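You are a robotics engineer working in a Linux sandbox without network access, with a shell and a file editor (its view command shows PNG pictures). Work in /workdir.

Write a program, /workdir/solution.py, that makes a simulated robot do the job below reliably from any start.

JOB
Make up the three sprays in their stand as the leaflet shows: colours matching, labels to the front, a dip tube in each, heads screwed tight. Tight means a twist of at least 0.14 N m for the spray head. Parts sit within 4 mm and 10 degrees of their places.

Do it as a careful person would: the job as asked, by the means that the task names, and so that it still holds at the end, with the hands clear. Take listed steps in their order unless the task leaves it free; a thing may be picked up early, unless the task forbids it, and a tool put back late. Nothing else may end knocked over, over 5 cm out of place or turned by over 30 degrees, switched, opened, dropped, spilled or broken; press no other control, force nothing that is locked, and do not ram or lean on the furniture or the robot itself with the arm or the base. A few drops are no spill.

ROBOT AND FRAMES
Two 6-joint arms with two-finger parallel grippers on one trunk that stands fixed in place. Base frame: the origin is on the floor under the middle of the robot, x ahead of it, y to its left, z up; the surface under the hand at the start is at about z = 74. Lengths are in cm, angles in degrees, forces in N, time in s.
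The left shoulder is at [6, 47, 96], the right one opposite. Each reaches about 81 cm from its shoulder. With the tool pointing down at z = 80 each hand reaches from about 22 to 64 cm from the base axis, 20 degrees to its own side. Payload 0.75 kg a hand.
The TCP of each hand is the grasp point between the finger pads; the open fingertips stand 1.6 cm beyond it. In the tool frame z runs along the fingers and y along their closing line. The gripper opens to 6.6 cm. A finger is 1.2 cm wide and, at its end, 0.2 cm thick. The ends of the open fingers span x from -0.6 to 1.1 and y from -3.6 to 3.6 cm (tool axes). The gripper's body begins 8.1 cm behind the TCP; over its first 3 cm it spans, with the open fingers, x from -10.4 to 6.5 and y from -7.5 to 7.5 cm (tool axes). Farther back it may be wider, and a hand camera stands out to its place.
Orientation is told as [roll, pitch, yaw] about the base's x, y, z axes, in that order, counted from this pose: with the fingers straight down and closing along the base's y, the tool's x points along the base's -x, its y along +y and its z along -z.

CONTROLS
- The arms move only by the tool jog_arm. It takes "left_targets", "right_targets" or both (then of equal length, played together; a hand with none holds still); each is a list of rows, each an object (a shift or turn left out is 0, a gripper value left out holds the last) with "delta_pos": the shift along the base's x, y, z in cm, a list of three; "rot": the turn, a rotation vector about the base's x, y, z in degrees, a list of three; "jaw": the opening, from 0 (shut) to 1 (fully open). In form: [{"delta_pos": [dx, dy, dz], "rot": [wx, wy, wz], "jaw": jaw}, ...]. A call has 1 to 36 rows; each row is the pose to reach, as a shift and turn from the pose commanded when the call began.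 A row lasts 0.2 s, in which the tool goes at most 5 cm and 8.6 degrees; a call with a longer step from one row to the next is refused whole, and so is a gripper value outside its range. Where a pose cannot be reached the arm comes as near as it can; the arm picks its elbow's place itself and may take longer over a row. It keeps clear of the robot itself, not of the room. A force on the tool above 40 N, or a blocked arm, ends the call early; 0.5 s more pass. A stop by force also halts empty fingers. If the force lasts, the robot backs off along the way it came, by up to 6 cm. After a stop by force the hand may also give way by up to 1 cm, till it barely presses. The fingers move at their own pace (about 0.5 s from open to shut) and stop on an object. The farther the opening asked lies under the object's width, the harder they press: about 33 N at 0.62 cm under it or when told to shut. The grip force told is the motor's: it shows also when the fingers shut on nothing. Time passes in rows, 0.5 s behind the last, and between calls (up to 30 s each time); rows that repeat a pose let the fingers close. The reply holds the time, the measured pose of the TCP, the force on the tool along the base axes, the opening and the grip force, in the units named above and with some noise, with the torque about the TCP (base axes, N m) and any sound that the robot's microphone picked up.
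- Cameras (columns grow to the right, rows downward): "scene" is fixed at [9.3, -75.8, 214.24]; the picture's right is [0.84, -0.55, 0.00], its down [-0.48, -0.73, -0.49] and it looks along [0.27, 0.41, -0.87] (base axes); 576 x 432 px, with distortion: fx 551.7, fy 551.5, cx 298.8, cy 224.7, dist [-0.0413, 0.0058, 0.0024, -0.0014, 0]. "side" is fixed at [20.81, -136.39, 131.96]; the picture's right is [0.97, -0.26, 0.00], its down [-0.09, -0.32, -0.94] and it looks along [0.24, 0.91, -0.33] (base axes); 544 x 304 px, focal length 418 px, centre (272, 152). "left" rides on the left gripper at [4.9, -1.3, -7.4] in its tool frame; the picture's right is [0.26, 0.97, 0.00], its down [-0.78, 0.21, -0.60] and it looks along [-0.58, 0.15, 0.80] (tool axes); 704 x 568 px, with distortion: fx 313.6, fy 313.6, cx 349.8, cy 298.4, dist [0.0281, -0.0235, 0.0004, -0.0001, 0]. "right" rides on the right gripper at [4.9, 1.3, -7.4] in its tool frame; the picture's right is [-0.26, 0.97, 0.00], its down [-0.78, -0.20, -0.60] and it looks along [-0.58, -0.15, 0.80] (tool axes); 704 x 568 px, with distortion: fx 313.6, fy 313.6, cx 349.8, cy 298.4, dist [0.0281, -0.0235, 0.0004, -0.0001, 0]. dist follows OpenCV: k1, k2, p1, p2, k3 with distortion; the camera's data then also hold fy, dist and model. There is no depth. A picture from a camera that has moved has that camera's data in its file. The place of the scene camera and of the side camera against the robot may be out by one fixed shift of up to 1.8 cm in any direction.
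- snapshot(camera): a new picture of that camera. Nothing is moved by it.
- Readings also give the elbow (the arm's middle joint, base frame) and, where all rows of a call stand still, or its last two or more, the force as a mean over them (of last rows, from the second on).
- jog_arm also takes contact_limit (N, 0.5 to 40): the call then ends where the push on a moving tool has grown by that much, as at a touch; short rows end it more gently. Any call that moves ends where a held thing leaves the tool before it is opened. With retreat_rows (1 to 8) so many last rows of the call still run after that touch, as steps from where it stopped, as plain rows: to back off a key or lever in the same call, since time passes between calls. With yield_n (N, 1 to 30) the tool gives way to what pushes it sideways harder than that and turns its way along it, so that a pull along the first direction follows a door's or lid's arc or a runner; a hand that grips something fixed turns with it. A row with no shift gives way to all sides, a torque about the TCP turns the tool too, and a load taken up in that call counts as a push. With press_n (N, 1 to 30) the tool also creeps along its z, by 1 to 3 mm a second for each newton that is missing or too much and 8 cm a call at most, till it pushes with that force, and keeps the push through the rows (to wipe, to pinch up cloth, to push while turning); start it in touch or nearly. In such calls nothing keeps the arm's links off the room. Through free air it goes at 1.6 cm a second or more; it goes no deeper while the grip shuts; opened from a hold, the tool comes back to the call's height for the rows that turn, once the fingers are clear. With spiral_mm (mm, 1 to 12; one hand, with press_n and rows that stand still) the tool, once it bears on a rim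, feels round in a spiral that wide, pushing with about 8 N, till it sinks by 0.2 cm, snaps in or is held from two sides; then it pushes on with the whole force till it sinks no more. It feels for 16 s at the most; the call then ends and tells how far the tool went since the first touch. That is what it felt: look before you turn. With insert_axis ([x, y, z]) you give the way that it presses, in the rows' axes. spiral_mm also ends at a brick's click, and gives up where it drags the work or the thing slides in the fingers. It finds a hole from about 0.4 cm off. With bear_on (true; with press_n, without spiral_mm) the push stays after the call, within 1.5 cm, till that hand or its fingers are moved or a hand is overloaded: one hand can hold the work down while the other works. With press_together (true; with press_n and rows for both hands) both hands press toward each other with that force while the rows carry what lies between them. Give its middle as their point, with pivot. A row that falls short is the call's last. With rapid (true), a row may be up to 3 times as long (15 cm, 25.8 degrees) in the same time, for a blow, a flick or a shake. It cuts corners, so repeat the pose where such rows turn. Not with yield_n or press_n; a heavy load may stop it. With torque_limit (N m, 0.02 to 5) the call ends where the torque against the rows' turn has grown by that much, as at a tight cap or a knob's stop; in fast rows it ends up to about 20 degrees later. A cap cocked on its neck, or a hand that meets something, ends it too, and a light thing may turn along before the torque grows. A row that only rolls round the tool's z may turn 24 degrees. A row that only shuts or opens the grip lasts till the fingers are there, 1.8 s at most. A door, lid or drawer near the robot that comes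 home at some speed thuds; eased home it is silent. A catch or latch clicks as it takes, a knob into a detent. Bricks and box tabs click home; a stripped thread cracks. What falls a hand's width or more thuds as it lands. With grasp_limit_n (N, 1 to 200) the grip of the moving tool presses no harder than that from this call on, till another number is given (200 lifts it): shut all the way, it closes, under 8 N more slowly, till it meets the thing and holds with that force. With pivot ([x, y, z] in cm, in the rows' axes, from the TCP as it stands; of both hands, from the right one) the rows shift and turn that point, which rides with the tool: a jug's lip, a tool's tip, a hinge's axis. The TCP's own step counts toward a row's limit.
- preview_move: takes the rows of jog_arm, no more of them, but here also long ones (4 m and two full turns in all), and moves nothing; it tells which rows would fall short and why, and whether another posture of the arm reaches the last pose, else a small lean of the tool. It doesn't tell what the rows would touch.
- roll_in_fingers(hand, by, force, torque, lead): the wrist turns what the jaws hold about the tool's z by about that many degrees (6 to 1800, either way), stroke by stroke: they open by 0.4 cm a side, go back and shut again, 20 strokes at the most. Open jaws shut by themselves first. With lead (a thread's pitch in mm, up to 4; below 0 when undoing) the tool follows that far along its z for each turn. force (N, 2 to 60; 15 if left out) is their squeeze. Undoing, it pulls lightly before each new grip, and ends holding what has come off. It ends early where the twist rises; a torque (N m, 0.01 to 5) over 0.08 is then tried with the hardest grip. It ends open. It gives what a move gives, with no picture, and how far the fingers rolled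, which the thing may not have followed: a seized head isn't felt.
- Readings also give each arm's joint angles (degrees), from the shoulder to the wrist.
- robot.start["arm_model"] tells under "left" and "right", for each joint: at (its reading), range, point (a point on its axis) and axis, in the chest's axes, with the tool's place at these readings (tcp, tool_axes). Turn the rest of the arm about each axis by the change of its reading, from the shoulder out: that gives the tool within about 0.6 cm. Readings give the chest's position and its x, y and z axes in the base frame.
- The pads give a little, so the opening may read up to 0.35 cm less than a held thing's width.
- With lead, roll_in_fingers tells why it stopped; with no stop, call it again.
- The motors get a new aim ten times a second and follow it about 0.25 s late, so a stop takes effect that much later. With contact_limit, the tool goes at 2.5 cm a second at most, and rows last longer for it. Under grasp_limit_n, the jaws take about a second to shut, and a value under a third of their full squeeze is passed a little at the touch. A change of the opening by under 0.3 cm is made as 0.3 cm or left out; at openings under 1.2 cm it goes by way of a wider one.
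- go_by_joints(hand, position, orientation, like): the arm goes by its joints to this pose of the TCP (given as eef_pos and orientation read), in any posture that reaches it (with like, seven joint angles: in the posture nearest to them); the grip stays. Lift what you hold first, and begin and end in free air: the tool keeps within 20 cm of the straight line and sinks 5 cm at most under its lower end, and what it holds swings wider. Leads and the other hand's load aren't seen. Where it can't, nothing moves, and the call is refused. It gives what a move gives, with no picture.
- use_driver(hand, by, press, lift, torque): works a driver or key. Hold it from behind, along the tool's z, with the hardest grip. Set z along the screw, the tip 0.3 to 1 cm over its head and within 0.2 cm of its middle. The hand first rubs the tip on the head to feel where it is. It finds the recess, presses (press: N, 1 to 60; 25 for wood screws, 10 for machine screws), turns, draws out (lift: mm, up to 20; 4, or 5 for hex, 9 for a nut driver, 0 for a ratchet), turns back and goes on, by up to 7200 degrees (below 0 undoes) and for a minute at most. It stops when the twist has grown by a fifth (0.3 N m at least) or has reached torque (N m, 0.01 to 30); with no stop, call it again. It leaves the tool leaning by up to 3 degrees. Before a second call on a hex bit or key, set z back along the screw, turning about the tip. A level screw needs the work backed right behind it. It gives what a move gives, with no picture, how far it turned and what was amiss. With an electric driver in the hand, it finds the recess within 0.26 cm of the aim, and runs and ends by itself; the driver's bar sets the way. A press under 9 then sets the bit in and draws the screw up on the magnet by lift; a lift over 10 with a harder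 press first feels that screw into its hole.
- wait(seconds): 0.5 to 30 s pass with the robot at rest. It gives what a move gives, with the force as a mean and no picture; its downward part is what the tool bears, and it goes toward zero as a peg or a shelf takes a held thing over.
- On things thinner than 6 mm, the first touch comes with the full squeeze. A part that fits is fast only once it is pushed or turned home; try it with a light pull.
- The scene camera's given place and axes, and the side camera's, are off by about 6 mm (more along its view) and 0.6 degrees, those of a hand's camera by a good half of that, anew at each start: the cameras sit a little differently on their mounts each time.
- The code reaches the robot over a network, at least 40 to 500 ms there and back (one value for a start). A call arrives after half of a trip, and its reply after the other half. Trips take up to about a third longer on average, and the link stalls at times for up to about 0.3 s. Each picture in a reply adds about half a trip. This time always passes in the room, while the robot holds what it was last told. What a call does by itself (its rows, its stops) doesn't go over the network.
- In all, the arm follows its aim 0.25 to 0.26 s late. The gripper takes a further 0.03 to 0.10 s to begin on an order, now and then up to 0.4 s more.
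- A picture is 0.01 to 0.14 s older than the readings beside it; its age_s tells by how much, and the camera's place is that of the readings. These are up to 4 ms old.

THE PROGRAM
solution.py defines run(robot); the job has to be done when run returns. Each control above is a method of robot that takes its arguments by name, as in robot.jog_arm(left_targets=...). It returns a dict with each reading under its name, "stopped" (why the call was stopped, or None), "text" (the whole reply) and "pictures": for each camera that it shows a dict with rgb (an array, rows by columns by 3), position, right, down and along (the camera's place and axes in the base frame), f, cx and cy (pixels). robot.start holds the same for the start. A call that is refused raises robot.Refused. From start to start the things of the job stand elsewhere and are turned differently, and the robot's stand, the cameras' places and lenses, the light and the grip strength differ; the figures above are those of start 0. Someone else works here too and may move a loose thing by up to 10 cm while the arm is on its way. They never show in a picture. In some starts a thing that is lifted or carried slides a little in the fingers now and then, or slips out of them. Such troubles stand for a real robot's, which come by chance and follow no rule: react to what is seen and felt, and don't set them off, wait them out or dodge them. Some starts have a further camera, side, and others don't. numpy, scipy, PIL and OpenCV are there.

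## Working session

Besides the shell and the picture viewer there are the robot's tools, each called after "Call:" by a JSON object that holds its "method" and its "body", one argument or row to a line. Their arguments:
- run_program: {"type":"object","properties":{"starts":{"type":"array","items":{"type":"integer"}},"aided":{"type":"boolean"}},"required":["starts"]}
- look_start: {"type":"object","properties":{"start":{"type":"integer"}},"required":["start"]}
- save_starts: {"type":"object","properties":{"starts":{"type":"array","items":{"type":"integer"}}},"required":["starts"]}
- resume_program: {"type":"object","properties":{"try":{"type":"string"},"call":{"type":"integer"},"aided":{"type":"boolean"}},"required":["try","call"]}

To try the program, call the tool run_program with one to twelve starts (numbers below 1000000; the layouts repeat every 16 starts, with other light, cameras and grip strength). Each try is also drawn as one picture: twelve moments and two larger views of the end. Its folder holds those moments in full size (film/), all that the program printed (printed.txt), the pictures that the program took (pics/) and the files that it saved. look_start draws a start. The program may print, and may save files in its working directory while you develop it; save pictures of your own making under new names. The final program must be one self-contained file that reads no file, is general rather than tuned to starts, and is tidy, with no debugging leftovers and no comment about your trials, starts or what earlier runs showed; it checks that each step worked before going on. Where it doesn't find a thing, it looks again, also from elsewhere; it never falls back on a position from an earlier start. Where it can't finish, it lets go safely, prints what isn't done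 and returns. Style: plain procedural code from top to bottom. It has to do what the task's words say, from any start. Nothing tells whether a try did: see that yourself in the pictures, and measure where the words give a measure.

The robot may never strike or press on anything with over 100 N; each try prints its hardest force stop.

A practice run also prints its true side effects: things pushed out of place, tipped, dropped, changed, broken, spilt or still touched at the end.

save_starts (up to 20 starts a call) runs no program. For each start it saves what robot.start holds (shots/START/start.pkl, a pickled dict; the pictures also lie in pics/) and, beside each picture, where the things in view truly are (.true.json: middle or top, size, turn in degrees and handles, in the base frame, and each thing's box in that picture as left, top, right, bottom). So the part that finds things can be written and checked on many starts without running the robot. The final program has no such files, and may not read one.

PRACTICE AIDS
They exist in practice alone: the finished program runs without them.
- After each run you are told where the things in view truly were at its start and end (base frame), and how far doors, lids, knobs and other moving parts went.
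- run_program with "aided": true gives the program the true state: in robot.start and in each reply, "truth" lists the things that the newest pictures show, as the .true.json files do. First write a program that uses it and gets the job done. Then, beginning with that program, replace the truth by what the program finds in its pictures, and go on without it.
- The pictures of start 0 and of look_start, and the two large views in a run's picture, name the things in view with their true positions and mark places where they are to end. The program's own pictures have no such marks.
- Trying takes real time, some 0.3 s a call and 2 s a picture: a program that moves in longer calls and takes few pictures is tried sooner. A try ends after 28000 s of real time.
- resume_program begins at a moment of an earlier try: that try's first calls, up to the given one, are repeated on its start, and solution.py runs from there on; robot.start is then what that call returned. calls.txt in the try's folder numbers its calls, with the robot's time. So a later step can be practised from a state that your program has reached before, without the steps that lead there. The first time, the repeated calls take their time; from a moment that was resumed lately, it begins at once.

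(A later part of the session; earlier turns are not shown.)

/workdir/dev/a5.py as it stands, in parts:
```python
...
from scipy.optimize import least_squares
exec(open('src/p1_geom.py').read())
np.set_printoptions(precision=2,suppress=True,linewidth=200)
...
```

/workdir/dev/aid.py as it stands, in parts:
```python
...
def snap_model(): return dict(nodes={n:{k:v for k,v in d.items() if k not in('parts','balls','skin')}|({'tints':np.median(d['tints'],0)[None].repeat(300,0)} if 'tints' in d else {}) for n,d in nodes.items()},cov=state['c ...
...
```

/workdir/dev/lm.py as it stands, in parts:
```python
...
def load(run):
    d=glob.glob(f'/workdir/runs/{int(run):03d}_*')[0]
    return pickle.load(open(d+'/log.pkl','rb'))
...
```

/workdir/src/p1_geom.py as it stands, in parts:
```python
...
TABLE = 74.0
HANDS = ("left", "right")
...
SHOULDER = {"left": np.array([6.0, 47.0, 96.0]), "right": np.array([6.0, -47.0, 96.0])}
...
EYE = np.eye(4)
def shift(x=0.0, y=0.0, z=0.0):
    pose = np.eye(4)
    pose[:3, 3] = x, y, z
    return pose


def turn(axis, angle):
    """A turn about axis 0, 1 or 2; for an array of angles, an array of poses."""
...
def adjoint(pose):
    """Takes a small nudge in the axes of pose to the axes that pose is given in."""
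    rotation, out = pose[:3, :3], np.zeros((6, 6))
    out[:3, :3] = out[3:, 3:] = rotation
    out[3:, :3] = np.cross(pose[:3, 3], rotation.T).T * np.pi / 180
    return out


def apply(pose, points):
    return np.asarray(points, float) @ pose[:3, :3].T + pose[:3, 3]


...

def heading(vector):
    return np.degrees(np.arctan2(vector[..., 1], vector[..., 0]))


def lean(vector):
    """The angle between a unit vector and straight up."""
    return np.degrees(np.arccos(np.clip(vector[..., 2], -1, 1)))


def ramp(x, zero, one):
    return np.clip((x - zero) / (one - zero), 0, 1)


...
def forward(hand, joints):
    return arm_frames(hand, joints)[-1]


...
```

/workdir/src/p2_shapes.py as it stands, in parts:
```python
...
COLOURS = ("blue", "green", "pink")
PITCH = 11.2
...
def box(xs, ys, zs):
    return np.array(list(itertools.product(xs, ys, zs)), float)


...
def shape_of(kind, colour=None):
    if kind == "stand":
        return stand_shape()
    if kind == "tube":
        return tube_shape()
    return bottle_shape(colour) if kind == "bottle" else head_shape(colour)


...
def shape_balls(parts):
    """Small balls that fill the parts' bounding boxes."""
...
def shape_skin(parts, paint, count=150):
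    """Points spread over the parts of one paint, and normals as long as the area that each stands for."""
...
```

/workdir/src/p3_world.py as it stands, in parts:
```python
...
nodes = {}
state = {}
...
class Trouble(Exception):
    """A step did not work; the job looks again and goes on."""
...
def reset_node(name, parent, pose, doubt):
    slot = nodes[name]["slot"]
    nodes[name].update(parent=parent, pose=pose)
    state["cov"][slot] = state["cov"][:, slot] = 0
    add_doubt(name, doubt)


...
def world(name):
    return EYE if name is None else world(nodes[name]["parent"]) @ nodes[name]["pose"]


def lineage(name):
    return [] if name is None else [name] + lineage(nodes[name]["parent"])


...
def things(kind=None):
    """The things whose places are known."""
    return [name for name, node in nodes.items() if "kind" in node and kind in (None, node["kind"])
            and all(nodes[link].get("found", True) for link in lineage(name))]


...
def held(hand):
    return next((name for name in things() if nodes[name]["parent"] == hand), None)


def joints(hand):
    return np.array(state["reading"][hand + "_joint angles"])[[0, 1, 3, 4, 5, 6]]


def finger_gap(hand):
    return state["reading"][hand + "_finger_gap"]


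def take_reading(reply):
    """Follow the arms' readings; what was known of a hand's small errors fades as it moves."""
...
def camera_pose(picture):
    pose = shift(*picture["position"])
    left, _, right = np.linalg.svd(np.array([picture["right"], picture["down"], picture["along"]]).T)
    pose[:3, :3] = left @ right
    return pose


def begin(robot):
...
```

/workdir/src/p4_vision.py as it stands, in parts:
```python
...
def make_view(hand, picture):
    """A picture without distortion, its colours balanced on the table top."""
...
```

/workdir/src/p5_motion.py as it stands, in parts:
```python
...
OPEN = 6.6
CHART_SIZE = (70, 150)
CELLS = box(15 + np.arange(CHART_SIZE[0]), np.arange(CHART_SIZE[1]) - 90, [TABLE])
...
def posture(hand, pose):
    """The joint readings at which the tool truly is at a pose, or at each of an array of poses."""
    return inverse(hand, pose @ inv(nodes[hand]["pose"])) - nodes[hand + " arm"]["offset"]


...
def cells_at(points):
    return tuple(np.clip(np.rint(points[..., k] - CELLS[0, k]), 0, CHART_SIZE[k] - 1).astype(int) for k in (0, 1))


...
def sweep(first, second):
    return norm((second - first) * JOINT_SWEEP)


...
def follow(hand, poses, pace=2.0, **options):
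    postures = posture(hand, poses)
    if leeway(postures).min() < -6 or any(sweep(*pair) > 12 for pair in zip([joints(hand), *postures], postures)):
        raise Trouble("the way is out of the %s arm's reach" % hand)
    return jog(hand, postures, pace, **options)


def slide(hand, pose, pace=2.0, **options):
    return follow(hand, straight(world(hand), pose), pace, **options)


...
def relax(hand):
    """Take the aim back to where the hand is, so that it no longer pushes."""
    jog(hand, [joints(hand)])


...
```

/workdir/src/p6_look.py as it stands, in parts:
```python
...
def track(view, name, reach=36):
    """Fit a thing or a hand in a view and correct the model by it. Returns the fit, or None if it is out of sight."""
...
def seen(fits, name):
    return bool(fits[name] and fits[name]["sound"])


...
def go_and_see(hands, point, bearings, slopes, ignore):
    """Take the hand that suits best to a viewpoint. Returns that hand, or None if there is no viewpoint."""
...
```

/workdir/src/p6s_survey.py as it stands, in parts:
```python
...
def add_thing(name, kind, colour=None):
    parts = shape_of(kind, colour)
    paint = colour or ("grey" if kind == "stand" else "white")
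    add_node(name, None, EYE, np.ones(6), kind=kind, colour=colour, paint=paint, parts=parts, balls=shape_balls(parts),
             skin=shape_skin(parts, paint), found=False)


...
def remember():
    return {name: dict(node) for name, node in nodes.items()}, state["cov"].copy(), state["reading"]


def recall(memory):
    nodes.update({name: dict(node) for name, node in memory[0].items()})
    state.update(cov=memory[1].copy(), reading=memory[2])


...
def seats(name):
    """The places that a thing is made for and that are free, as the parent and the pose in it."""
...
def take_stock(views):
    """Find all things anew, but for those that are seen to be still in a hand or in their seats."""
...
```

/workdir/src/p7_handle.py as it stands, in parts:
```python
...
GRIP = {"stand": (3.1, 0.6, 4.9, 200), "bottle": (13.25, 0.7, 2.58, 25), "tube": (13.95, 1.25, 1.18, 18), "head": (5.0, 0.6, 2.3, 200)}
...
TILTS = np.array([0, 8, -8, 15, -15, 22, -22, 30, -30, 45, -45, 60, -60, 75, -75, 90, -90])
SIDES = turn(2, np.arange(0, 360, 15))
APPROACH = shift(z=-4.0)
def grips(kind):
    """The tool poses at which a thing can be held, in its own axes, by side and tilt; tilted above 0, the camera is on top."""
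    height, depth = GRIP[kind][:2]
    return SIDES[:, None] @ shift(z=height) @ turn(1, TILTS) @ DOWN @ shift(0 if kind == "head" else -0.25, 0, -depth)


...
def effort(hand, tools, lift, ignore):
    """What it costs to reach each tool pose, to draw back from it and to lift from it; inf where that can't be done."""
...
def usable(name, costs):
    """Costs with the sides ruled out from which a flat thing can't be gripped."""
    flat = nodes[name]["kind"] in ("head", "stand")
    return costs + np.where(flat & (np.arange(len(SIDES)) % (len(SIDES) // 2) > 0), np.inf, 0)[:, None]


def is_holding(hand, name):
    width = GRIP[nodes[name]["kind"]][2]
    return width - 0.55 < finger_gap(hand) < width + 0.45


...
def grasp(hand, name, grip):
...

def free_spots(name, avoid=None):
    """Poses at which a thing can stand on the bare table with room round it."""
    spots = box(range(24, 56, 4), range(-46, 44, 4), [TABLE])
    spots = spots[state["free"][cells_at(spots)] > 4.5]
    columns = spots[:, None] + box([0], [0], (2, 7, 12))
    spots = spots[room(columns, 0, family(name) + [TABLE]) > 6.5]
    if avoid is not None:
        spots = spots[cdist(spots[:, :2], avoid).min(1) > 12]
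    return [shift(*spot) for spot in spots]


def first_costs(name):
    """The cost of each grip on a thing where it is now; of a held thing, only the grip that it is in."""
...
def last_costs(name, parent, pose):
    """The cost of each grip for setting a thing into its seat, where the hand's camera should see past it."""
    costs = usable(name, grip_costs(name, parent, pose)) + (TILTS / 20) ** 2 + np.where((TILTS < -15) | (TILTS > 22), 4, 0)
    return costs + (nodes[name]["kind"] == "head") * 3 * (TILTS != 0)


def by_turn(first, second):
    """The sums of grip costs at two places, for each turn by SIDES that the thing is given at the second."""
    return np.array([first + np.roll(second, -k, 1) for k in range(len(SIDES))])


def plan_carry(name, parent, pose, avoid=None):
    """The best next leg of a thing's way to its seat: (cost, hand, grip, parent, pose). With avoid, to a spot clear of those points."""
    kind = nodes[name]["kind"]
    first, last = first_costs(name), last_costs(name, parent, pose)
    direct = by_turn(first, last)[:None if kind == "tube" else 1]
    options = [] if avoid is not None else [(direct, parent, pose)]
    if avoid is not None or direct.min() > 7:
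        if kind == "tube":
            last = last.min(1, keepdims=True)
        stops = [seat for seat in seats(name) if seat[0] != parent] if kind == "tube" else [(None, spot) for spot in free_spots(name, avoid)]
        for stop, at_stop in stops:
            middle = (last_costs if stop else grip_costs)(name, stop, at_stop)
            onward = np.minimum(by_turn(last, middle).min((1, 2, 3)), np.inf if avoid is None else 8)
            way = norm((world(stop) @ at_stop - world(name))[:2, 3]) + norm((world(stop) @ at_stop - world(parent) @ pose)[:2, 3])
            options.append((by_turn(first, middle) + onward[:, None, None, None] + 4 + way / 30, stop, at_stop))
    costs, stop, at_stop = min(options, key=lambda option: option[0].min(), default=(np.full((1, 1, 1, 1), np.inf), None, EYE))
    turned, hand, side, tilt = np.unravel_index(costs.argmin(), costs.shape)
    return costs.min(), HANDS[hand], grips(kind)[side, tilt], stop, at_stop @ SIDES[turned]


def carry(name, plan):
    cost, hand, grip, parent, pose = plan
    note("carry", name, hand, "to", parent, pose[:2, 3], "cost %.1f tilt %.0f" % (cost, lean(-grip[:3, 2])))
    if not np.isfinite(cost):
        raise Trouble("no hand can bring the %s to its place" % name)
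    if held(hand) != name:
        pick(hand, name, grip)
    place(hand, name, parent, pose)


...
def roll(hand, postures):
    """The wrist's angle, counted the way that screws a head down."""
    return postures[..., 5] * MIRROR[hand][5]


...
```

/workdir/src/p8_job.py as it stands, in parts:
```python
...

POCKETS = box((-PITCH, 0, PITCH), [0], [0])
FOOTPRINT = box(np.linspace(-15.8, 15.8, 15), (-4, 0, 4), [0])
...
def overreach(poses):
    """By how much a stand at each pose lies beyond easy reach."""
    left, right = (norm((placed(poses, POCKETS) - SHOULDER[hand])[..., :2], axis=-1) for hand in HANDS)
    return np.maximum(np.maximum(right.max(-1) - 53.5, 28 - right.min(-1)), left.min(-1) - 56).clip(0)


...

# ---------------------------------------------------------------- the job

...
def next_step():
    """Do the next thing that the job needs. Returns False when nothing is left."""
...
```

```bash
cd /workdir; cat > dev/off.py <<'E'
"""offline loading of the solution's parts"""
import sys,glob,pickle,os
sys.path.insert(0,'/workdir/dev')
from lm import mont
for f in sorted(glob.glob('/workdir/src/p*.py'))+['/workdir/dev/aid.py']: exec(compile(open(f).read(),f,'exec'),globals())
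class Fake:
    n=0
    class Refused(Exception): pass
    def __init__(s,start): s.start=start
def loadrun(d):
    L=pickle.load(open(glob.glob('/workdir/runs/'+d)[0]+'/log.pkl','rb')); return L
def pic(l):
    p=dict(l['pic'])
    if 'jpg' in p: p['rgb']=np.ascontiguousarray(cv2.imdecode(p['jpg'],1)[...,::-1])
    return p
def beginlog(L):
    st=dict(L[0]['read']); st['pictures']={}
    base=L[0]['read']
    for h in HANDS:
        l=[l for l in L if l['cam']==h][0]; p=dict(l['pic'])
        Q=lambda r: np.array(r[h+'_joint angles'])[[0,1,3,4,5,6]]
        C=forward(h,Q(base))@inv(forward(h,Q(l['read'])))@camera_pose(p)
        p.update(position=C[:3,3],right=C[:3,0],down=C[:3,1],along=C[:3,2]); st['pictures'][h]=p
    begin(Fake(st))
_SH={}
def restore(l):
    """the model as it stood before log entry l"""
    M=l['model']; nodes.clear(); nodes.update({n:dict(d) for n,d in M['nodes'].items()}); state.update(M.get('more',{}))
    state.update(robot=Fake(None),cov=M['cov'].copy(),slack=dict(M['slack']),chance=np.random.default_rng(0),truth=l.get('truth'))
    if 'read' in l: state['reading']=l['read']
    for n,d in nodes.items():
        if 'kind' in d:
            k=d['kind'],d['colour']
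            if k not in _SH: p=shape_of(*k); _SH[k]=p,shape_balls(p),shape_skin(p,d['paint'])
            d['parts'],d['balls'],d['skin']=_SH[k]
def drawfits(view,fs,sc=1,gain=1.2,polys=()):
    im=cv2.resize((255*np.clip(view['image']/255.,0,1)**(1/gain)).astype(np.uint8),None,fx=sc,fy=sc,interpolation=cv2.INTER_CUBIC)
    for p in polys: cv2.polylines(im,[np.int32((p+.5)*sc)],True,(0,255,255))
    for f in fs:
        if f is None: continue
        for p,g in zip(f['marks']['pixel'],f['hits']):
            p=(p+.5)*sc-.5; cv2.circle(im,(int(round(p[0])),int(round(p[1]))),1,(255,255,0) if g else (255,0,0),-1)
    return im
def cropfit(view,f,sc=2,w=400,h=400,fs=None):
    S=f['marks']['pixel']; c=((S.max(0)+S.min(0))/2).astype(int); im=np.pad(drawfits(view,fs or [f],sc),((h,h),(w,w),(0,0)))
    return im[sc*c[1]+h//2:sc*c[1]+h*3//2,sc*c[0]+w//2:sc*c[0]+w*3//2][::-1,::-1]
def addall():
    add_thing('stand','stand')
    for k,c in enumerate(COLOURS): add_thing(c+' bottle','bottle',c); add_thing(c+' head','head',c); add_thing('dip tube %d'%(k+1),'tube')
E
cat > dev/d7.py <<'E'
exec(open('/workdir/dev/off.py').read())
for a in sys.argv[1:]:
    L=loadrun(a); beginlog(L); V=[]; T=[]
    for l in L[:8]:
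        take_reading(l['read']); v=make_view(l['cam'],pic(l)); V.append(v); T+=l['truth'] or []
        if nodes[l['cam']].get('sightings',0)<3: r=track(v,l['cam']); nodes[l['cam']]['sightings']=nodes[l['cam']].get('sightings',0)+1
    addall(); t0=time.time(); take_stock(V); print(a,len(things()),'%.1f'%(time.time()-t0),'overreach %.1f'%overreach(world('stand')))
    pickle.dump(dict(model=snap_model(),read=state['reading'],truth=T),open('/workdir/dev/w_%d.pkl'%(int(a.split('start')[1])%16),'wb'))
E
cat > dev/mock.py <<'E'
exec(open('/workdir/dev/off.py').read())
def setq(h,q):
    r=dict(state['reading']); r[h+'_joint angles']=[q[0],q[1],0,*q[2:]]; take_reading(r)
def jog(hand,postures,pace=4.,gap=None,touch=False,**o):
    P_=[joints(hand),*postures]; state['reading']=dict(state['reading']); state['reading']['time_s']+=.8+.2*sum(sweep(a,b) for a,b in zip(P_,P_[1:]))/pace/1.5
    if gap: state['reading'][hand+'_finger_gap']=gap
    if 'torque_limit' in o:
        n=held(hand); r0=roll(hand,joints(hand))
        for q in postures:
            setq(hand,q)
            if nodes[n]['turned']+roll(hand,q)-r0>=715: return 'torque'
    setq(hand,postures[-1])
def set_fingers(hand,gap,force=200):
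    state['reading']=dict(state['reading']); state['reading']['time_s']+=2
    if gap==0:
        n=min(things(),key=lambda n:min(norm(apply(world(n),(x,0,GRIP[nodes[n]['kind']][0]))-apply(world(hand),(0,0,GRIP[nodes[n]['kind']][1]))) for x in ((-PITCH,0,PITCH) if n=='stand' else (0,)))); gap=GRIP[nodes[n]['kind']][2]
    state['reading'][hand+'_finger_gap']=gap
def look(h):
    state['reading']=dict(state['reading']); state['reading']['time_s']+=1.2; state['looks']+=1
    for n in things():
        if 'front' in nodes[n] and sys._getframe(1).f_code.co_name=='read_front': nodes[n]['front']+=1
    return {n:dict(sound=True,missed=0) for n in things()}
def note(*a):
    if a[0] in('carry','pull','TROUBLE'): print('  t%.0f'%state['reading']['time_s'],*a)
if sys.argv[0].endswith('mock.py'):
  for k in map(int,sys.argv[1:]):
    restore(pickle.load(open('/workdir/dev/w_%d.pkl'%k,'rb'))); state['looks']=0; t0=time.time()
    print('== layout',k,'stand',world('stand')[:2,3],'%.0f'%heading(world('stand')[:3,0]),'over %.1f'%overreach(world('stand')))
    try:
        for i in range(60):
            if not next_step(): break
    except Trouble as e: print('  TROUBLE',e); print(traceback.format_exc(limit=-4))
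    print('  done t%.0f looks %d cpu %.0f over %.1f'%(state['reading']['time_s'],state['looks'],time.time()-t0,overreach(world('stand'))))
E
(python3 dev/d7.py 015_start3{2,3,4,5,6,7} > /tmp/a.txt &  python3 dev/d7.py 015_start{38,39,40,41,42,43} > /tmp/b.txt; wait); cat /tmp/a.txt /tmp/b.txt; timeout 400 python3 dev/mock.py 0 9
```

```text
015_start32 10 12.2 overreach 6.7
015_start33 10 11.9 overreach 15.2
015_start34 10 11.6 overreach 8.7
015_start35 10 12.0 overreach 17.0
015_start36 10 12.0 overreach 29.6
015_start37 10 12.0 overreach 14.4
015_start38 10 12.0 overreach 10.1
015_start39 10 11.4 overreach 3.6
015_start40 10 12.4 overreach 15.4
015_start41 10 13.2 overreach 16.0
015_start42 10 12.8 overreach 18.2
015_start43 10 13.4 overreach 15.4
== layout 0 stand [ 45.27 -13.24] -89 over 6.7
  t33 pull right -1 13 [ 45.27 -13.24] to [ 38.95 -11.53] yaw -58 cost 0.9
  t52 carry pink bottle left to None [ 28. -14.] cost 7.7 tilt 30
  t82 carry pink bottle right to stand [11.2  0. ] cost 0.0 tilt 0
  t113 carry green bottle left to None [ 28. -14.] cost 7.9 tilt 30
  t142 carry green bottle right to stand [0. 0.] cost 0.0 tilt 0
  t173 carry blue bottle left to stand [-11.2   0. ] cost 0.1 tilt 0
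  t204 carry dip tube 3 left to blue bottle [0. 0.] cost 7.1 tilt 15
  t233 carry dip tube 3 right to pink bottle [0. 0.] cost 0.3 tilt 8
  t268 carry dip tube 2 left to blue bottle [0. 0.] cost 6.9 tilt 15
  t301 carry dip tube 2 right to green bottle [0. 0.] cost 0.3 tilt 8
  t335 carry dip tube 1 left to blue bottle [0. 0.] cost 1.3 tilt 15
  t369 carry pink head right to pink bottle [0. 0.] cost 0.5 tilt 0
  t471 carry green head right to green bottle [0. 0.] cost 0.0 tilt 0
  t572 carry blue head right to blue bottle [0. 0.] cost 0.0 tilt 0
  done t675 looks 136 cpu 19 over 0.0
== layout 9 stand [ 42.94 -25.16] 151 over 16.0
  t32 carry pink bottle right to None [ 32. -34.] cost 9.2 tilt 30
  t59 pull right 1 18 [ 42.92 -25.18] to [ 38.69 -12.46] yaw 120 cost 4.7
  t79 carry blue bottle right to stand [-11.2   0. ] cost 1.1 tilt 15
  t106 carry green bottle left to None [ 28. -18.] cost 10.7 tilt 45
  t136 carry green bottle right to stand [0. 0.] cost 0.0 tilt 0
  t167 carry pink bottle right to stand [11.2  0. ] cost 0.0 tilt 0
  t196 carry dip tube 2 left to pink bottle [0. 0.] cost 8.2 tilt 15
  t230 carry dip tube 2 right to blue bottle [0. 0.] cost 0.3 tilt 8
  t264 carry dip tube 3 left to pink bottle [0. 0.] cost 7.9 tilt 22
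  t297 carry dip tube 3 right to green bottle [0. 0.] cost 0.3 tilt 8
  t331 carry dip tube 1 left to pink bottle [0. 0.] cost 8.2 tilt 30
  t364 carry blue head right to blue bottle [0. 0.] cost 0.5 tilt 0
  t467 carry green head right to green bottle [0. 0.] cost 0.5 tilt 0
  t557 carry pink head right to pink bottle [0. 0.] cost 0.0 tilt 0
  done t647 looks 132 cpu 15 over 0.7
```

```bash
cd /workdir; (timeout 500 python3 dev/mock.py 1 2 3 4 5 > /tmp/a.txt 2>&1 &  timeout 500 python3 dev/mock.py 6 7 8 10 11 > /tmp/b.txt 2>&1; wait); cat /tmp/a.txt /tmp/b.txt | grep -v "head right to .* cost 0\.\|right to .* bottle .* cost 0\.\|to stand .* cost 0\."
```

```text
== layout 1 stand [51.2  -7.48] -96 over 15.2
  t34 pull right 0 19 [51.2  -7.48] to [33.2  -7.48] yaw -96 cost 1.4
  t58 pull right 1 6 [33.2  -7.48] to [ 32.26 -12.35] yaw -98 cost 0.0
  t79 carry pink bottle left to None [44. -6.] cost 8.1 tilt 30
  t141 carry green bottle left to stand [0. 0.] cost 3.6 tilt 22
  t200 carry dip tube 1 left to blue bottle [0. 0.] cost 7.5 tilt 15
  t265 carry dip tube 3 left to blue bottle [0. 0.] cost 7.3 tilt 15
  t334 carry dip tube 2 left to blue bottle [0. 0.] cost 1.1 tilt 15
  done t690 looks 136 cpu 23 over 0.1
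== layout 2 stand [ 41.96 -18.3 ] -87 over 8.7
  t35 pull right -1 9 [ 41.96 -18.3 ] to [ 38.34 -19.38] yaw -66 cost 0.1
  t53 pull right -1 10 [ 38.34 -19.38] to [ 32.52 -13.72] yaw -54 cost 1.7
  t71 carry pink bottle left to None [40. -6.] cost 6.3 tilt 22
  t131 carry green bottle left to None [24. 10.] cost 6.2 tilt 0
  t228 carry dip tube 3 right to pink bottle [0. 0.] cost 3.8 tilt 22
  t264 carry dip tube 2 left to blue bottle [0. 0.] cost 6.2 tilt 15
  t330 carry dip tube 1 left to blue bottle [0. 0.] cost 1.1 tilt 15
  done t677 looks 133 cpu 28 over 0.0
== layout 3 stand [50.47 -2.94] -87 over 17.0
  t35 pull right 0 20 [50.47 -2.94] to [ 34.01 -12.44] yaw -87 cost 2.3
  t61 carry pink bottle left to None [44. -2.] cost 7.0 tilt 15
  t124 carry green bottle left to None [ 48. -10.] cost 15.3 tilt 45
  t223 carry dip tube 1 left to blue bottle [0. 0.] cost 7.5 tilt 15
  t289 carry dip tube 3 left to blue bottle [0. 0.] cost 7.2 tilt 15
  t358 carry dip tube 2 left to blue bottle [0. 0.] cost 1.1 tilt 15
  done t720 looks 140 cpu 27 over 0.0
== layout 4 stand [54.12  9.29] 11 over 29.6
  t37 pull left -1 4 [54.12  9.29] to [53.72  7.77] yaw 19 cost 0.9
  t60 pull right -1 25 [53.72  7.77] to [43.28 -9.85] yaw 55 cost 4.6
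  t99 carry blue bottle left to None [36. -2.] cost 5.6 tilt 8
  t160 carry green bottle left to None [36. -2.] cost 5.9 tilt 8
  t219 carry pink bottle left to stand [11.2  0. ] cost 3.7 tilt 22
Traceback (most recent call last):
  File "/workdir/dev/mock.py", line 31, in <module>
    if not next_step(): break
           ~~~~~~~~~^^
  File "/workdir/src/p8_job.py", line 165, in next_step
    if overreach(world("stand")) > 2 and not in_hand and draw_stand_closer():
                                                         ~~~~~~~~~~~~~~~~~^^
  File "/workdir/src/p8_job.py", line 118, in draw_stand_closer
    for end, path, whole, hit in plan_pulls()[:25]:
                                 ~~~~~~~~~~^^
  File "/workdir/src/p8_job.py", line 70, in plan_pulls
    options = pull_options(world("stand"), np.zeros(len(loose_bottles()), bool))
  File "/workdir/src/p8_job.py", line 55, in pull_options
    hit = np.logical_or.accumulate(hit & (np.arange(25) > 2), -1) | blocked[:, None, None]
                                   ~~~~^~~~~~~~~~~~~~~~~~~~~
TypeError: ufunc 'bitwise_and' not supported for the input types, and the inputs could not be safely coerced to any supported types according to the casting rule ''safe''
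== layout 6 stand [44.28 -7.94] -93 over 10.1
  t38 carry blue bottle right to None [ 52. -30.] cost 23.3 tilt 75
  t63 pull right 0 15 [44.27 -7.95] to [ 30.74 -11.58] yaw -93 cost 0.1
  t86 carry pink bottle left to None [44. -2.] cost 7.0 tilt 15
  t149 carry green bottle left to stand [0. 0.] cost 2.6 tilt 22
  t214 carry dip tube 3 left to blue bottle [0. 0.] cost 6.7 tilt 8
  t285 carry dip tube 2 left to blue bottle [0. 0.] cost 6.5 tilt 8
  t354 carry dip tube 1 left to blue bottle [0. 0.] cost 0.7 tilt 8
  done t714 looks 138 cpu 23 over 0.0
== layout 7 stand [ 40.51 -12.54] -89 over 3.6
  t37 pull right -1 15 [ 40.51 -12.54] to [ 33.73 -13.73] yaw -52 cost 0.2
  t57 carry pink bottle left to None [40. -2.] cost 5.9 tilt 15
  t119 carry green bottle left to None [40. -2.] cost 5.9 tilt 15
  t213 carry dip tube 3 left to blue bottle [0. 0.] cost 6.7 tilt 15
  t277 carry dip tube 2 left to blue bottle [0. 0.] cost 6.5 tilt 15
  t344 carry dip tube 1 left to blue bottle [0. 0.] cost 1.2 tilt 15
  done t686 looks 136 cpu 28 over 0.0
== layout 8 stand [50.95 -4.75] -83 over 15.4
  t40 pull left -1 16 [50.95 -4.75] to [43.15 -5.28] yaw -44 cost 2.0
  t66 pull right 0 5 [43.15 -5.28] to [41.15 -8.74] yaw -44 cost 1.0
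  t90 carry pink bottle left to None [48.  2.] cost 9.0 tilt 15
  t120 carry pink bottle right to stand [11.2  0. ] cost 2.8 tilt 22
  t152 carry green bottle left to stand [0. 0.] cost 8.5 tilt 30
  t213 carry dip tube 1 left to blue bottle [0. 0.] cost 7.5 tilt 15
  t279 carry dip tube 3 left to blue bottle [0. 0.] cost 7.3 tilt 15
  t348 carry dip tube 2 left to blue bottle [0. 0.] cost 1.1 tilt 15
  done t680 looks 131 cpu 20 over 0.0
== layout 10 stand [50.06 -0.87] -85 over 18.2
  t47 pull right 1 7 [50.06 -0.87] to [51.15 -6.71] yaw -82 cost 0.7
  t64 pull left -1 19 [51.15 -6.71] to [41.25 -6.98] yaw -37 cost 1.3
  t94 carry pink bottle left to None [ 32. -14.] cost 8.2 tilt 30
  t152 carry green bottle left to stand [0. 0.] cost 3.2 tilt 22
  t185 carry blue bottle left to None [36. 14.] cost 8.5 tilt 30
  t238 carry dip tube 3 left to blue bottle [0. 0.] cost 8.4 tilt 15
  t267 carry dip tube 3 right to pink bottle [0. 0.] cost 1.1 tilt 15
  t302 carry dip tube 2 left to blue bottle [0. 0.] cost 7.6 tilt 15
  t369 carry dip tube 1 left to blue bottle [0. 0.] cost 1.1 tilt 15
  t403 carry pink head right to pink bottle [0. 0.] cost 2.8 tilt 0
  done t716 looks 140 cpu 18 over 1.9
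== layout 11 stand [46.56 -5.82] 38 over 15.4
  t35 pull right -1 17 [46.56 -5.82] to [ 37.01 -18.06] yaw 49 cost 0.0
  t57 pull right 1 15 [ 37.01 -18.06] to [ 31.48 -13.73] yaw 86 cost 0.1
  t77 carry blue bottle left to None [24. 10.] cost 6.5 tilt 0
  t141 carry green bottle left to None [24. 10.] cost 6.5 tilt 0
  t234 carry dip tube 3 left to pink bottle [0. 0.] cost 7.2 tilt 15
  t299 carry dip tube 2 left to pink bottle [0. 0.] cost 7.0 tilt 15
  t367 carry dip tube 1 left to pink bottle [0. 0.] cost 1.2 tilt 15
  done t691 looks 139 cpu 19 over 0.0
```

```bash
cd /workdir; python3 - <<'E'
p='src/p8_job.py'; s=open(p).read()
a=s.index('POCKETS = box('); b=s.index('# ---------------------------------------------------------------- the job')
s=s[:a]+'''# Places on the table are complex numbers here: the stand is its middle and the direction from blue to pink.

POCKETS = np.array([-PITCH, 0, PITCH])
FOOTPRINT = np.r_[np.linspace(-15.8, 15.8, 10) - 4j, np.linspace(-15.8, 15.8, 10) + 4j, -15.8, 15.8]
WAYS = np.exp(1j * np.radians(np.arange(0, 360, 15)))
LENGTHS = np.arange(0, 25, 2.0)


def flat(points):
    return points[..., 0] + 1j * points[..., 1]


def stand_place():
    return flat(world("stand")[:3, 3]), flat(world("stand")[:3, 0])


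def stand_poses(middles, alongs):
    poses = turn(2, np.angle(alongs, deg=True))
    poses[..., :3, 3] = np.stack([middles.real, middles.imag, np.full(middles.shape, TABLE)], -1)
    return poses


def overreach(middles, alongs):
    """By how much a stand lies beyond easy reach."""
    left, right = (abs(np.multiply.outer(POCKETS, alongs) + middles - flat(SHOULDER[hand])) for hand in HANDS)
    return np.max([right.max(0) - 53.5, 28 - right.min(0), left.min(0) - 56], 0).clip(0)


def pulls(middles, alongs, free):
    """Where stands go when pulled by a pocket, by stand, pocket, way and length, and whether they stay on the bare table.

    Pulled at an end, a stand trails behind the hand like a cart; pulled in the middle, it keeps its direction."""
    pockets = POCKETS[:, None, None]
    along, trail = alongs[:, None, None] + 0 * pockets[..., 0] * WAYS, []
    for _ in LENGTHS:
        trail.append(along)
        for _ in range(2):
            along = along + np.sign(pockets[..., 0]) * WAYS / 21
            along = along / abs(along)
    trail = np.stack(trail, -1)
    hitches = middles[:, None, None, None] + pockets * trail[..., :1] + WAYS[:, None] * LENGTHS
    points = (hitches - pockets * trail)[..., None] + trail[..., None] * FOOTPRINT - flat(CELLS[0])
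    spare = ndimage.map_coordinates(free, [points.real, points.imag], order=1)
    good = (spare >= np.minimum(spare[..., :1, :] - 0.4 + 0.1 * LENGTHS[:, None], 1.5)).all(-1)
    good &= (np.sign(pockets) * WAYS[:, None] / trail).real > -0.3
    return hitches - pockets * trail, trail, hitches, np.logical_and.accumulate(good, -1)


def pull_grips(pocket):
    return shift(POCKETS[pocket]) @ grips("stand")[::len(SIDES) // 2, :11].reshape(-1, 4, 4)


def pull_efforts(poses, good):
    """The cost of the pulls of one stand, by pocket, way, length, hand and grip."""
    costs = np.full((*good.shape, 2, 22), np.inf)
    for pocket, side in itertools.product(range(3), range(2)):
        options, hand = pull_grips(pocket), HANDS[side]
        fit_to_begin = np.isfinite(effort(hand, poses[pocket, 0, 0] @ options, 0, ["stand"]))
        chosen = good[pocket, :, :, None] & fit_to_begin
        tools = (poses[pocket, :, :, None] @ options)[chosen]
        costs[pocket, :, :, side][chosen] = effort(hand, tools, 0, ["stand"]) + 3 * ramp(np.nan_to_num(posture(hand, tools)[:, 2]), 70, 30)
    return np.maximum.accumulate(costs, 2) + np.tile(TILTS[:11] / 30, 2) ** 2


def plan_pull():
    """The first of up to three pulls that bring the stand within reach, and the overreach that is left after all."""
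    balls = np.vstack([apply(world(name), nodes[name]["balls"][:, :3]) for name in things() if "stand" not in lineage(name)] + [[0, 0, 99]])
    from_things = cdist(CELLS[:, :2], balls[::3, :2]).min(1).reshape(CHART_SIZE)
    free = np.minimum(state["free"], from_things - 1)
    middles, alongs = (np.array([number]) for number in stand_place())
    spent, firsts, best = np.zeros(1), None, (4 * overreach(middles, alongs)[0], None, middles[0], alongs[0])
    for _ in range(3):
        middles, alongs, hitches, good = pulls(middles, alongs, free)
        if firsts is None:
            poses = stand_poses(middles[0], alongs[0])
            efforts = pull_efforts(poses, good[0])
            costs, firsts = efforts.min((-1, -2))[None], np.arange(good.size)
        else:
            far = np.min([np.maximum.accumulate(abs(hitches - flat(SHOULDER[hand])), -1) for hand in HANDS], 0)
            near = np.minimum.accumulate(from_things[cells_at(np.stack([hitches.real, hitches.imag], -1))], -1)
            costs = np.where(good & (far < 64), 1 + 5 * ramp(far, 52, 64) + 4 * ramp(near, 12, 5), np.inf)
            firsts = np.repeat(firsts, good[0].size)
        costs = costs + spent[:, None, None, None] + 3 + LENGTHS * np.array([0.12, 0.25, 0.12])[:, None, None]
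        kept = (np.isfinite(costs) & (LENGTHS > 2)).ravel()
        if not kept.any():
            break
        middles, alongs, spent, firsts = (values.ravel()[kept] for values in (middles, alongs, costs, firsts))
        beyond = overreach(middles, alongs)
        k = (spent + 4 * beyond).argmin()
        if spent[k] + 4 * beyond[k] < best[0]:
            best = spent[k] + 4 * beyond[k], firsts[k], middles[k], alongs[k]
        order = np.argsort(spent + 0.5 * beyond)
        rounded = np.rint([middles.real / 2.5, middles.imag / 2.5, np.angle(alongs, deg=True) / 10])[:, order]
        order = order[np.sort(np.unique(rounded, axis=1, return_index=True)[1])[:200]]
        middles, alongs, spent, firsts = middles[order], alongs[order], spent[order], firsts[order]
    plan = {"cost": best[0], "left": overreach(*best[2:]), "end": best[2:], "path": None}
    if best[1] is not None:
        pocket, way, length = np.unravel_index(best[1], poses.shape[:3])
        side, grip = divmod(efforts[pocket, way, length].argmin(), 22)
        plan.update(hand=HANDS[side], grip=pull_grips(pocket)[grip], pocket=pocket, path=poses[pocket, way, :length + 1])
    return plan


def pull(hand, grip, pocket, path):
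    """Draw the stand along a path by one of its pockets; the soft arm trails, so it aims ahead by what it falls short."""
    grasp(hand, "stand", grip)
    hitch, in_hand = np.array([POCKETS[pocket], 0, 0, 1]), inv(world(hand)) @ world("stand")
    tools, lead = path @ inv(path[0]) @ world(hand), np.zeros(3)
    for poses in [tools[1:]] + [tools[-1:]] * 3:
        stop = follow(hand, shift(*lead) @ poses, 0.7, touch=True)
        short = (tools[-1] - world(hand))[:3, 3] * (1, 1, 0)
        note("pulled", short, state["reading"][hand + "_ft_force"], finger_gap(hand), stop)
        lead += short
        if stop or norm(short) < 0.8 or norm(lead) > 6 or not is_holding(hand, "stand"):
            break
    reached = world(hand) @ in_hand @ hitch
    pose = path[norm(path @ hitch - reached, axis=1).argmin()]
    relax(hand)
    set_fingers(hand, OPEN)
    reset_node("stand", None, shift(*(reached - pose @ hitch)[:2]) @ pose, np.zeros(6))
    spread = adjoint(shift(POCKETS[pocket])) * (0.1, 0.1, 4, 0.6, 0.4, 0.03)
    state["cov"][nodes["stand"]["slot"], nodes["stand"]["slot"]] = spread @ spread.T
    slide(hand, world(hand) @ APPROACH)
    go_and_see([hand], apply(world("stand"), (0, 0, 2)), range(0, 360, 30), (50, 65), ["stand"])
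    if not seen(look(hand), "stand"):
        raise Trouble("the stand is not where it was pulled to")


def draw_stand_closer():
    """Make one pull, or clear a bottle out of the stand's way. Returns whether anything could be done."""
    plan, middle = plan_pull(), stand_place()[0]
    loose = [name for name in things("bottle") if not nodes[name]["parent"]]
    loose.sort(key=lambda name: abs(flat(apply(world(name), (0, 0, 7))) - middle))
    for names in [[name] for name in loose] + [loose] if plan["left"] > 1 else []:
        memory = remember()
        for name in names:
            nodes[name]["found"] = False
        without = plan_pull()
        recall(memory)
        if without["cost"] < plan["cost"] - 5 and without["path"] is not None:
            poses = np.array([*without["path"], stand_poses(*without["end"])])
            swept = flat(poses[:, None, :3, 3]) + flat(poses[:, None, :3, 0]) * FOOTPRINT
            leg = plan_carry(names[0], *seats(names[0])[0], avoid=swept.ravel())
            if np.isfinite(leg[0]):
                carry(names[0], leg)
                return True
    if plan["path"] is not None:
        note("pull", plan["hand"], plan["pocket"], len(plan["path"]), plan["path"][0][:2, 3], "to", plan["path"][-1][:2, 3],
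             "yaw %.0f cost %.1f left %.1f tilt %.0f" % (heading(plan["path"][-1][:3, 0]), plan["cost"], plan["left"], lean(-plan["grip"][:3, 2])))
        pull(plan["hand"], plan["grip"], plan["pocket"], plan["path"])
    return plan["path"] is not None


'''+s[b:]
s=s.replace('overreach(world("stand")) > 2','overreach(*stand_place()) > 2')
open(p,'w').write(s)
p='src/p7_handle.py'; s=open(p).read()
s=s.replace('''def free_spots(name, avoid=None):''','''def free_spots(name):''').replace('''    if avoid is not None:
        spots = spots[cdist(spots[:, :2], avoid).min(1) > 12]
''','')
s=s.replace('''    flat = nodes[name]["kind"] in ("head", "stand")
    return costs + np.where(flat & (np''','''    return costs + np.where((nodes[name]["kind"] == "head") & (np''')
a=s.index('def plan_carry('); b=s.index('def carry(')
s=s[:a]+'''def plan_carry(name, parent, pose, avoid=None):
    """The best next leg of a thing's way to its seat: (cost, hand, grip, parent, pose). With avoid, to a spot clear of those places."""
    kind, lying = nodes[name]["kind"], lean(world(name)[:3, 2]) > 45
    first, last = first_costs(name), last_costs(name, parent, pose)
    direct = by_turn(first, last)[:None if kind == "tube" else 1]
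    options = [] if avoid is not None else [(direct, parent, pose)]
    if avoid is not None or direct.min() > 7:
        if kind == "tube":
            last = last.min(1, keepdims=True)
        stops = [seat for seat in seats(name) if seat[0] != parent] if kind == "tube" else [(None, spot) for spot in free_spots(name)]
        for stop, at_stop in stops:
            spot, middle = (world(stop) @ at_stop)[:3, 3], (last_costs if stop else grip_costs)(name, stop, at_stop)
            onward = by_turn(last, middle).min((1, 2, 3))
            if avoid is not None and abs(avoid - flat(spot)).min() < 6:
                onward += np.inf
            elif avoid is not None:
                onward = np.minimum(onward, 3) + 3 * ramp(abs(avoid - flat(spot)).min(), 10, 6)
            if lying:
                onward = np.minimum(onward, 7)
            way = abs(flat(spot - world(name)[:3, 3])) + abs(flat(spot - (world(parent) @ pose)[:3, 3]))
            options.append((by_turn(first, middle) + onward[:, None, None, None] + 4 + way / 30, stop, at_stop))
    costs, stop, at_stop = min(options, key=lambda option: option[0].min(), default=(np.full((1, 1, 1, 1), np.inf), None, EYE))
    turned, hand, side, tilt = np.unravel_index(costs.argmin(), costs.shape)
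    return costs.min(), HANDS[hand], grips(kind)[side, tilt], stop, at_stop @ SIDES[turned]


'''+s[b:]
open(p,'w').write(s)
p='src/p8_job.py'; s=open(p).read()
f='''def flat(points):
    return points[..., 0] + 1j * points[..., 1]


'''
s=s.replace(f,''); open(p,'w').write(s)
p='src/p1_geom.py'; s=open(p).read()
s=s.replace('def heading(','''def flat(points):
    """Places on the table as complex numbers."""
    return points[..., 0] + 1j * points[..., 1]


def heading('''); open(p,'w').write(s)
E
sed -i "s/overreach(world('stand'))/overreach(*stand_place())/g" dev/mock.py dev/d7.py
(timeout 560 python3 dev/mock.py 0 1 2 3 4 5 > /tmp/a.txt 2>&1 &  timeout 560 python3 dev/mock.py 6 7 8 9 10 11 > /tmp/b.txt 2>&1; wait); cat /tmp/a.txt /tmp/b.txt | grep -v "head right to .* cost 0\.\|tube.* cost [0167]\.\|to stand .* cost 0\.\|None.* cost [567]\."
```

```text
== layout 0 stand [ 45.27 -13.24] -89 over 6.7
  t33 pull right 0 7 [ 45.27 -13.24] to [ 38.95 -11.53] yaw -58 cost 5.3 left 0.0 tilt 22
  done t663 looks 133 cpu 22 over 0.0
== layout 1 stand [51.2  -7.48] -96 over 15.2
  t34 pull right 1 9 [51.2  -7.48] to [35.2  -7.48] yaw -96 cost 13.5 left 0.0 tilt 22
  t56 pull right 1 4 [35.2  -7.48] to [ 30.96 -11.72] yaw -96 cost 4.5 left 0.0 tilt 0
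  t142 carry green bottle left to stand [0. 0.] cost 2.3 tilt 22
  done t689 looks 134 cpu 23 over 0.0
== layout 2 stand [ 41.96 -18.3 ] -87 over 8.7
  t35 pull right 0 7 [ 41.96 -18.3 ] to [ 36.25 -19.4 ] yaw -55 cost 10.2 left 0.0 tilt 8
  t53 pull right 1 4 [ 36.25 -19.4 ] to [ 33.25 -14.2 ] yaw -55 cost 4.7 left 0.0 tilt 0
  t227 carry dip tube 3 right to pink bottle [0. 0.] cost 3.8 tilt 22
  done t674 looks 131 cpu 27 over 0.0
== layout 3 stand [50.47 -2.94] -87 over 17.0
  t35 pull right 1 11 [50.47 -2.94] to [ 33.15 -12.94] yaw -87 cost 10.3 left 0.0 tilt 30
  t123 carry green bottle left to None [44. -6.] cost 15.1 tilt 45
  done t711 looks 137 cpu 34 over 0.0
== layout 4 stand [54.12  9.29] 11 over 29.6
  t37 pull left 0 6 [54.12  9.29] to [46.34  4.5 ] yaw 23 cost 59.2 left 10.2 tilt 8
  t59 pull right 0 9 [46.34  4.5 ] to [45.66 -5.63] yaw 61 cost 45.8 left 5.6 tilt 15
  t86 pull right 2 7 [45.66 -5.63] to [41.05 -1.05] yaw 92 cost 40.0 left 5.6 tilt 30
  t104 pull right 1 5 [41.05 -1.05] to [35.39 -6.71] yaw 92 cost 28.0 left 5.6 tilt 15
  t126 carry blue bottle left to None [48. -2.] cost 8.1 tilt 22
  t156 carry blue bottle right to stand [-11.2   0. ] cost 1.2 tilt 15
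  t189 carry green bottle left to stand [0. 0.] cost 1.2 tilt 15
  t248 carry dip tube 3 left to pink bottle [0. 0.] cost 9.6 tilt 8
  t277 carry dip tube 3 right to blue bottle [0. 0.] cost 2.4 tilt 22
  t313 carry dip tube 1 left to green bottle [0. 0.] cost 8.2 tilt 30
  t555 carry pink head right to pink bottle [0. 0.] cost 4.1 tilt 15
  done t657 looks 127 cpu 40 over 5.6
== layout 5 stand [48.45 -3.87] -82 over 14.4
  t38 pull right 1 9 [48.45 -3.87] to [ 34.59 -11.87] yaw -82 cost 8.6 left 0.0 tilt 30
  t183 carry blue bottle left to None [28. 10.] cost 9.7 tilt 45
  done t716 looks 142 cpu 19 over 0.0
== layout 6 stand [44.28 -7.94] -93 over 10.1
  t38 carry blue bottle right to None [ 52. -34.] cost 23.6 tilt 75
  t64 pull right 1 8 [44.27 -7.95] to [ 30.74 -11.58] yaw -93 cost 6.6 left 0.0 tilt 8
  t149 carry green bottle left to stand [0. 0.] cost 2.6 tilt 22
  done t713 looks 137 cpu 29 over 0.0
== layout 7 stand [ 40.51 -12.54] -89 over 3.6
  t37 pull right 0 8 [ 40.51 -12.54] to [ 33.73 -13.73] yaw -52 cost 4.9 left 0.0 tilt 15
  done t684 looks 135 cpu 29 over 0.0
== layout 8 stand [50.95 -4.75] -83 over 15.4
  t40 pull left 0 9 [50.95 -4.75] to [42.48 -5.21] yaw -42 cost 13.4 left 0.0 tilt 15
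  t66 pull right 1 3 [42.48 -5.21] to [40.48 -8.68] yaw -42 cost 4.9 left 0.0 tilt 0
  t117 carry pink bottle right to stand [11.2  0. ] cost 2.3 tilt 22
  t176 carry green bottle right to stand [0. 0.] cost 2.3 tilt 22
  done t717 looks 138 cpu 19 over 0.0
== layout 9 stand [ 42.94 -25.16] 151 over 16.0
  t32 carry pink bottle right to None [ 28. -34.] cost 9.2 tilt 30
  t59 pull right 2 7 [ 42.93 -25.18] to [ 39.88 -16.67] yaw 127 cost 10.8 left 0.0 tilt 0
  t78 pull right 1 4 [ 39.88 -16.67] to [ 38.33 -10.88] yaw 127 cost 4.6 left 0.0 tilt 8
  t94 carry blue bottle right to stand [-11.2   0. ] cost 1.1 tilt 15
  t120 carry green bottle left to None [ 28. -18.] cost 10.7 tilt 45
  t346 carry dip tube 1 left to pink bottle [0. 0.] cost 8.2 tilt 30
  done t655 looks 132 cpu 26 over 0.0
== layout 10 stand [50.06 -0.87] -85 over 18.2
  t47 carry blue bottle left to None [28. 26.] cost 9.7 tilt 30
  t80 pull left 0 9 [50.05 -0.85] to [41.74 -1.49] yaw -43 cost 14.0 left 0.1 tilt 15
  t102 pull right 1 5 [41.74 -1.49] to [41.74 -9.49] yaw -43 cost 7.6 left 0.1 tilt 8
  t127 carry pink bottle left to None [36. 10.] cost 8.3 tilt 0
  t154 carry pink bottle right to stand [11.2  0. ] cost 2.5 tilt 22
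  t186 carry green bottle left to None [36. 10.] cost 8.2 tilt 0
  t213 carry green bottle right to stand [0. 0.] cost 2.5 tilt 22
  done t755 looks 145 cpu 17 over 0.1
== layout 11 stand [46.56 -5.82] 38 over 15.4
  t35 pull right 0 10 [46.56 -5.82] to [ 35.87 -19.68] yaw 50 cost 11.1 left 0.0 tilt 0
  t57 pull right 2 8 [ 35.87 -19.68] to [ 32.07 -12.3 ] yaw 85 cost 4.8 left 0.0 tilt 8
  t139 carry green bottle left to stand [0. 0.] cost 3.5 tilt 22
  done t667 looks 130 cpu 18 over 0.0
```

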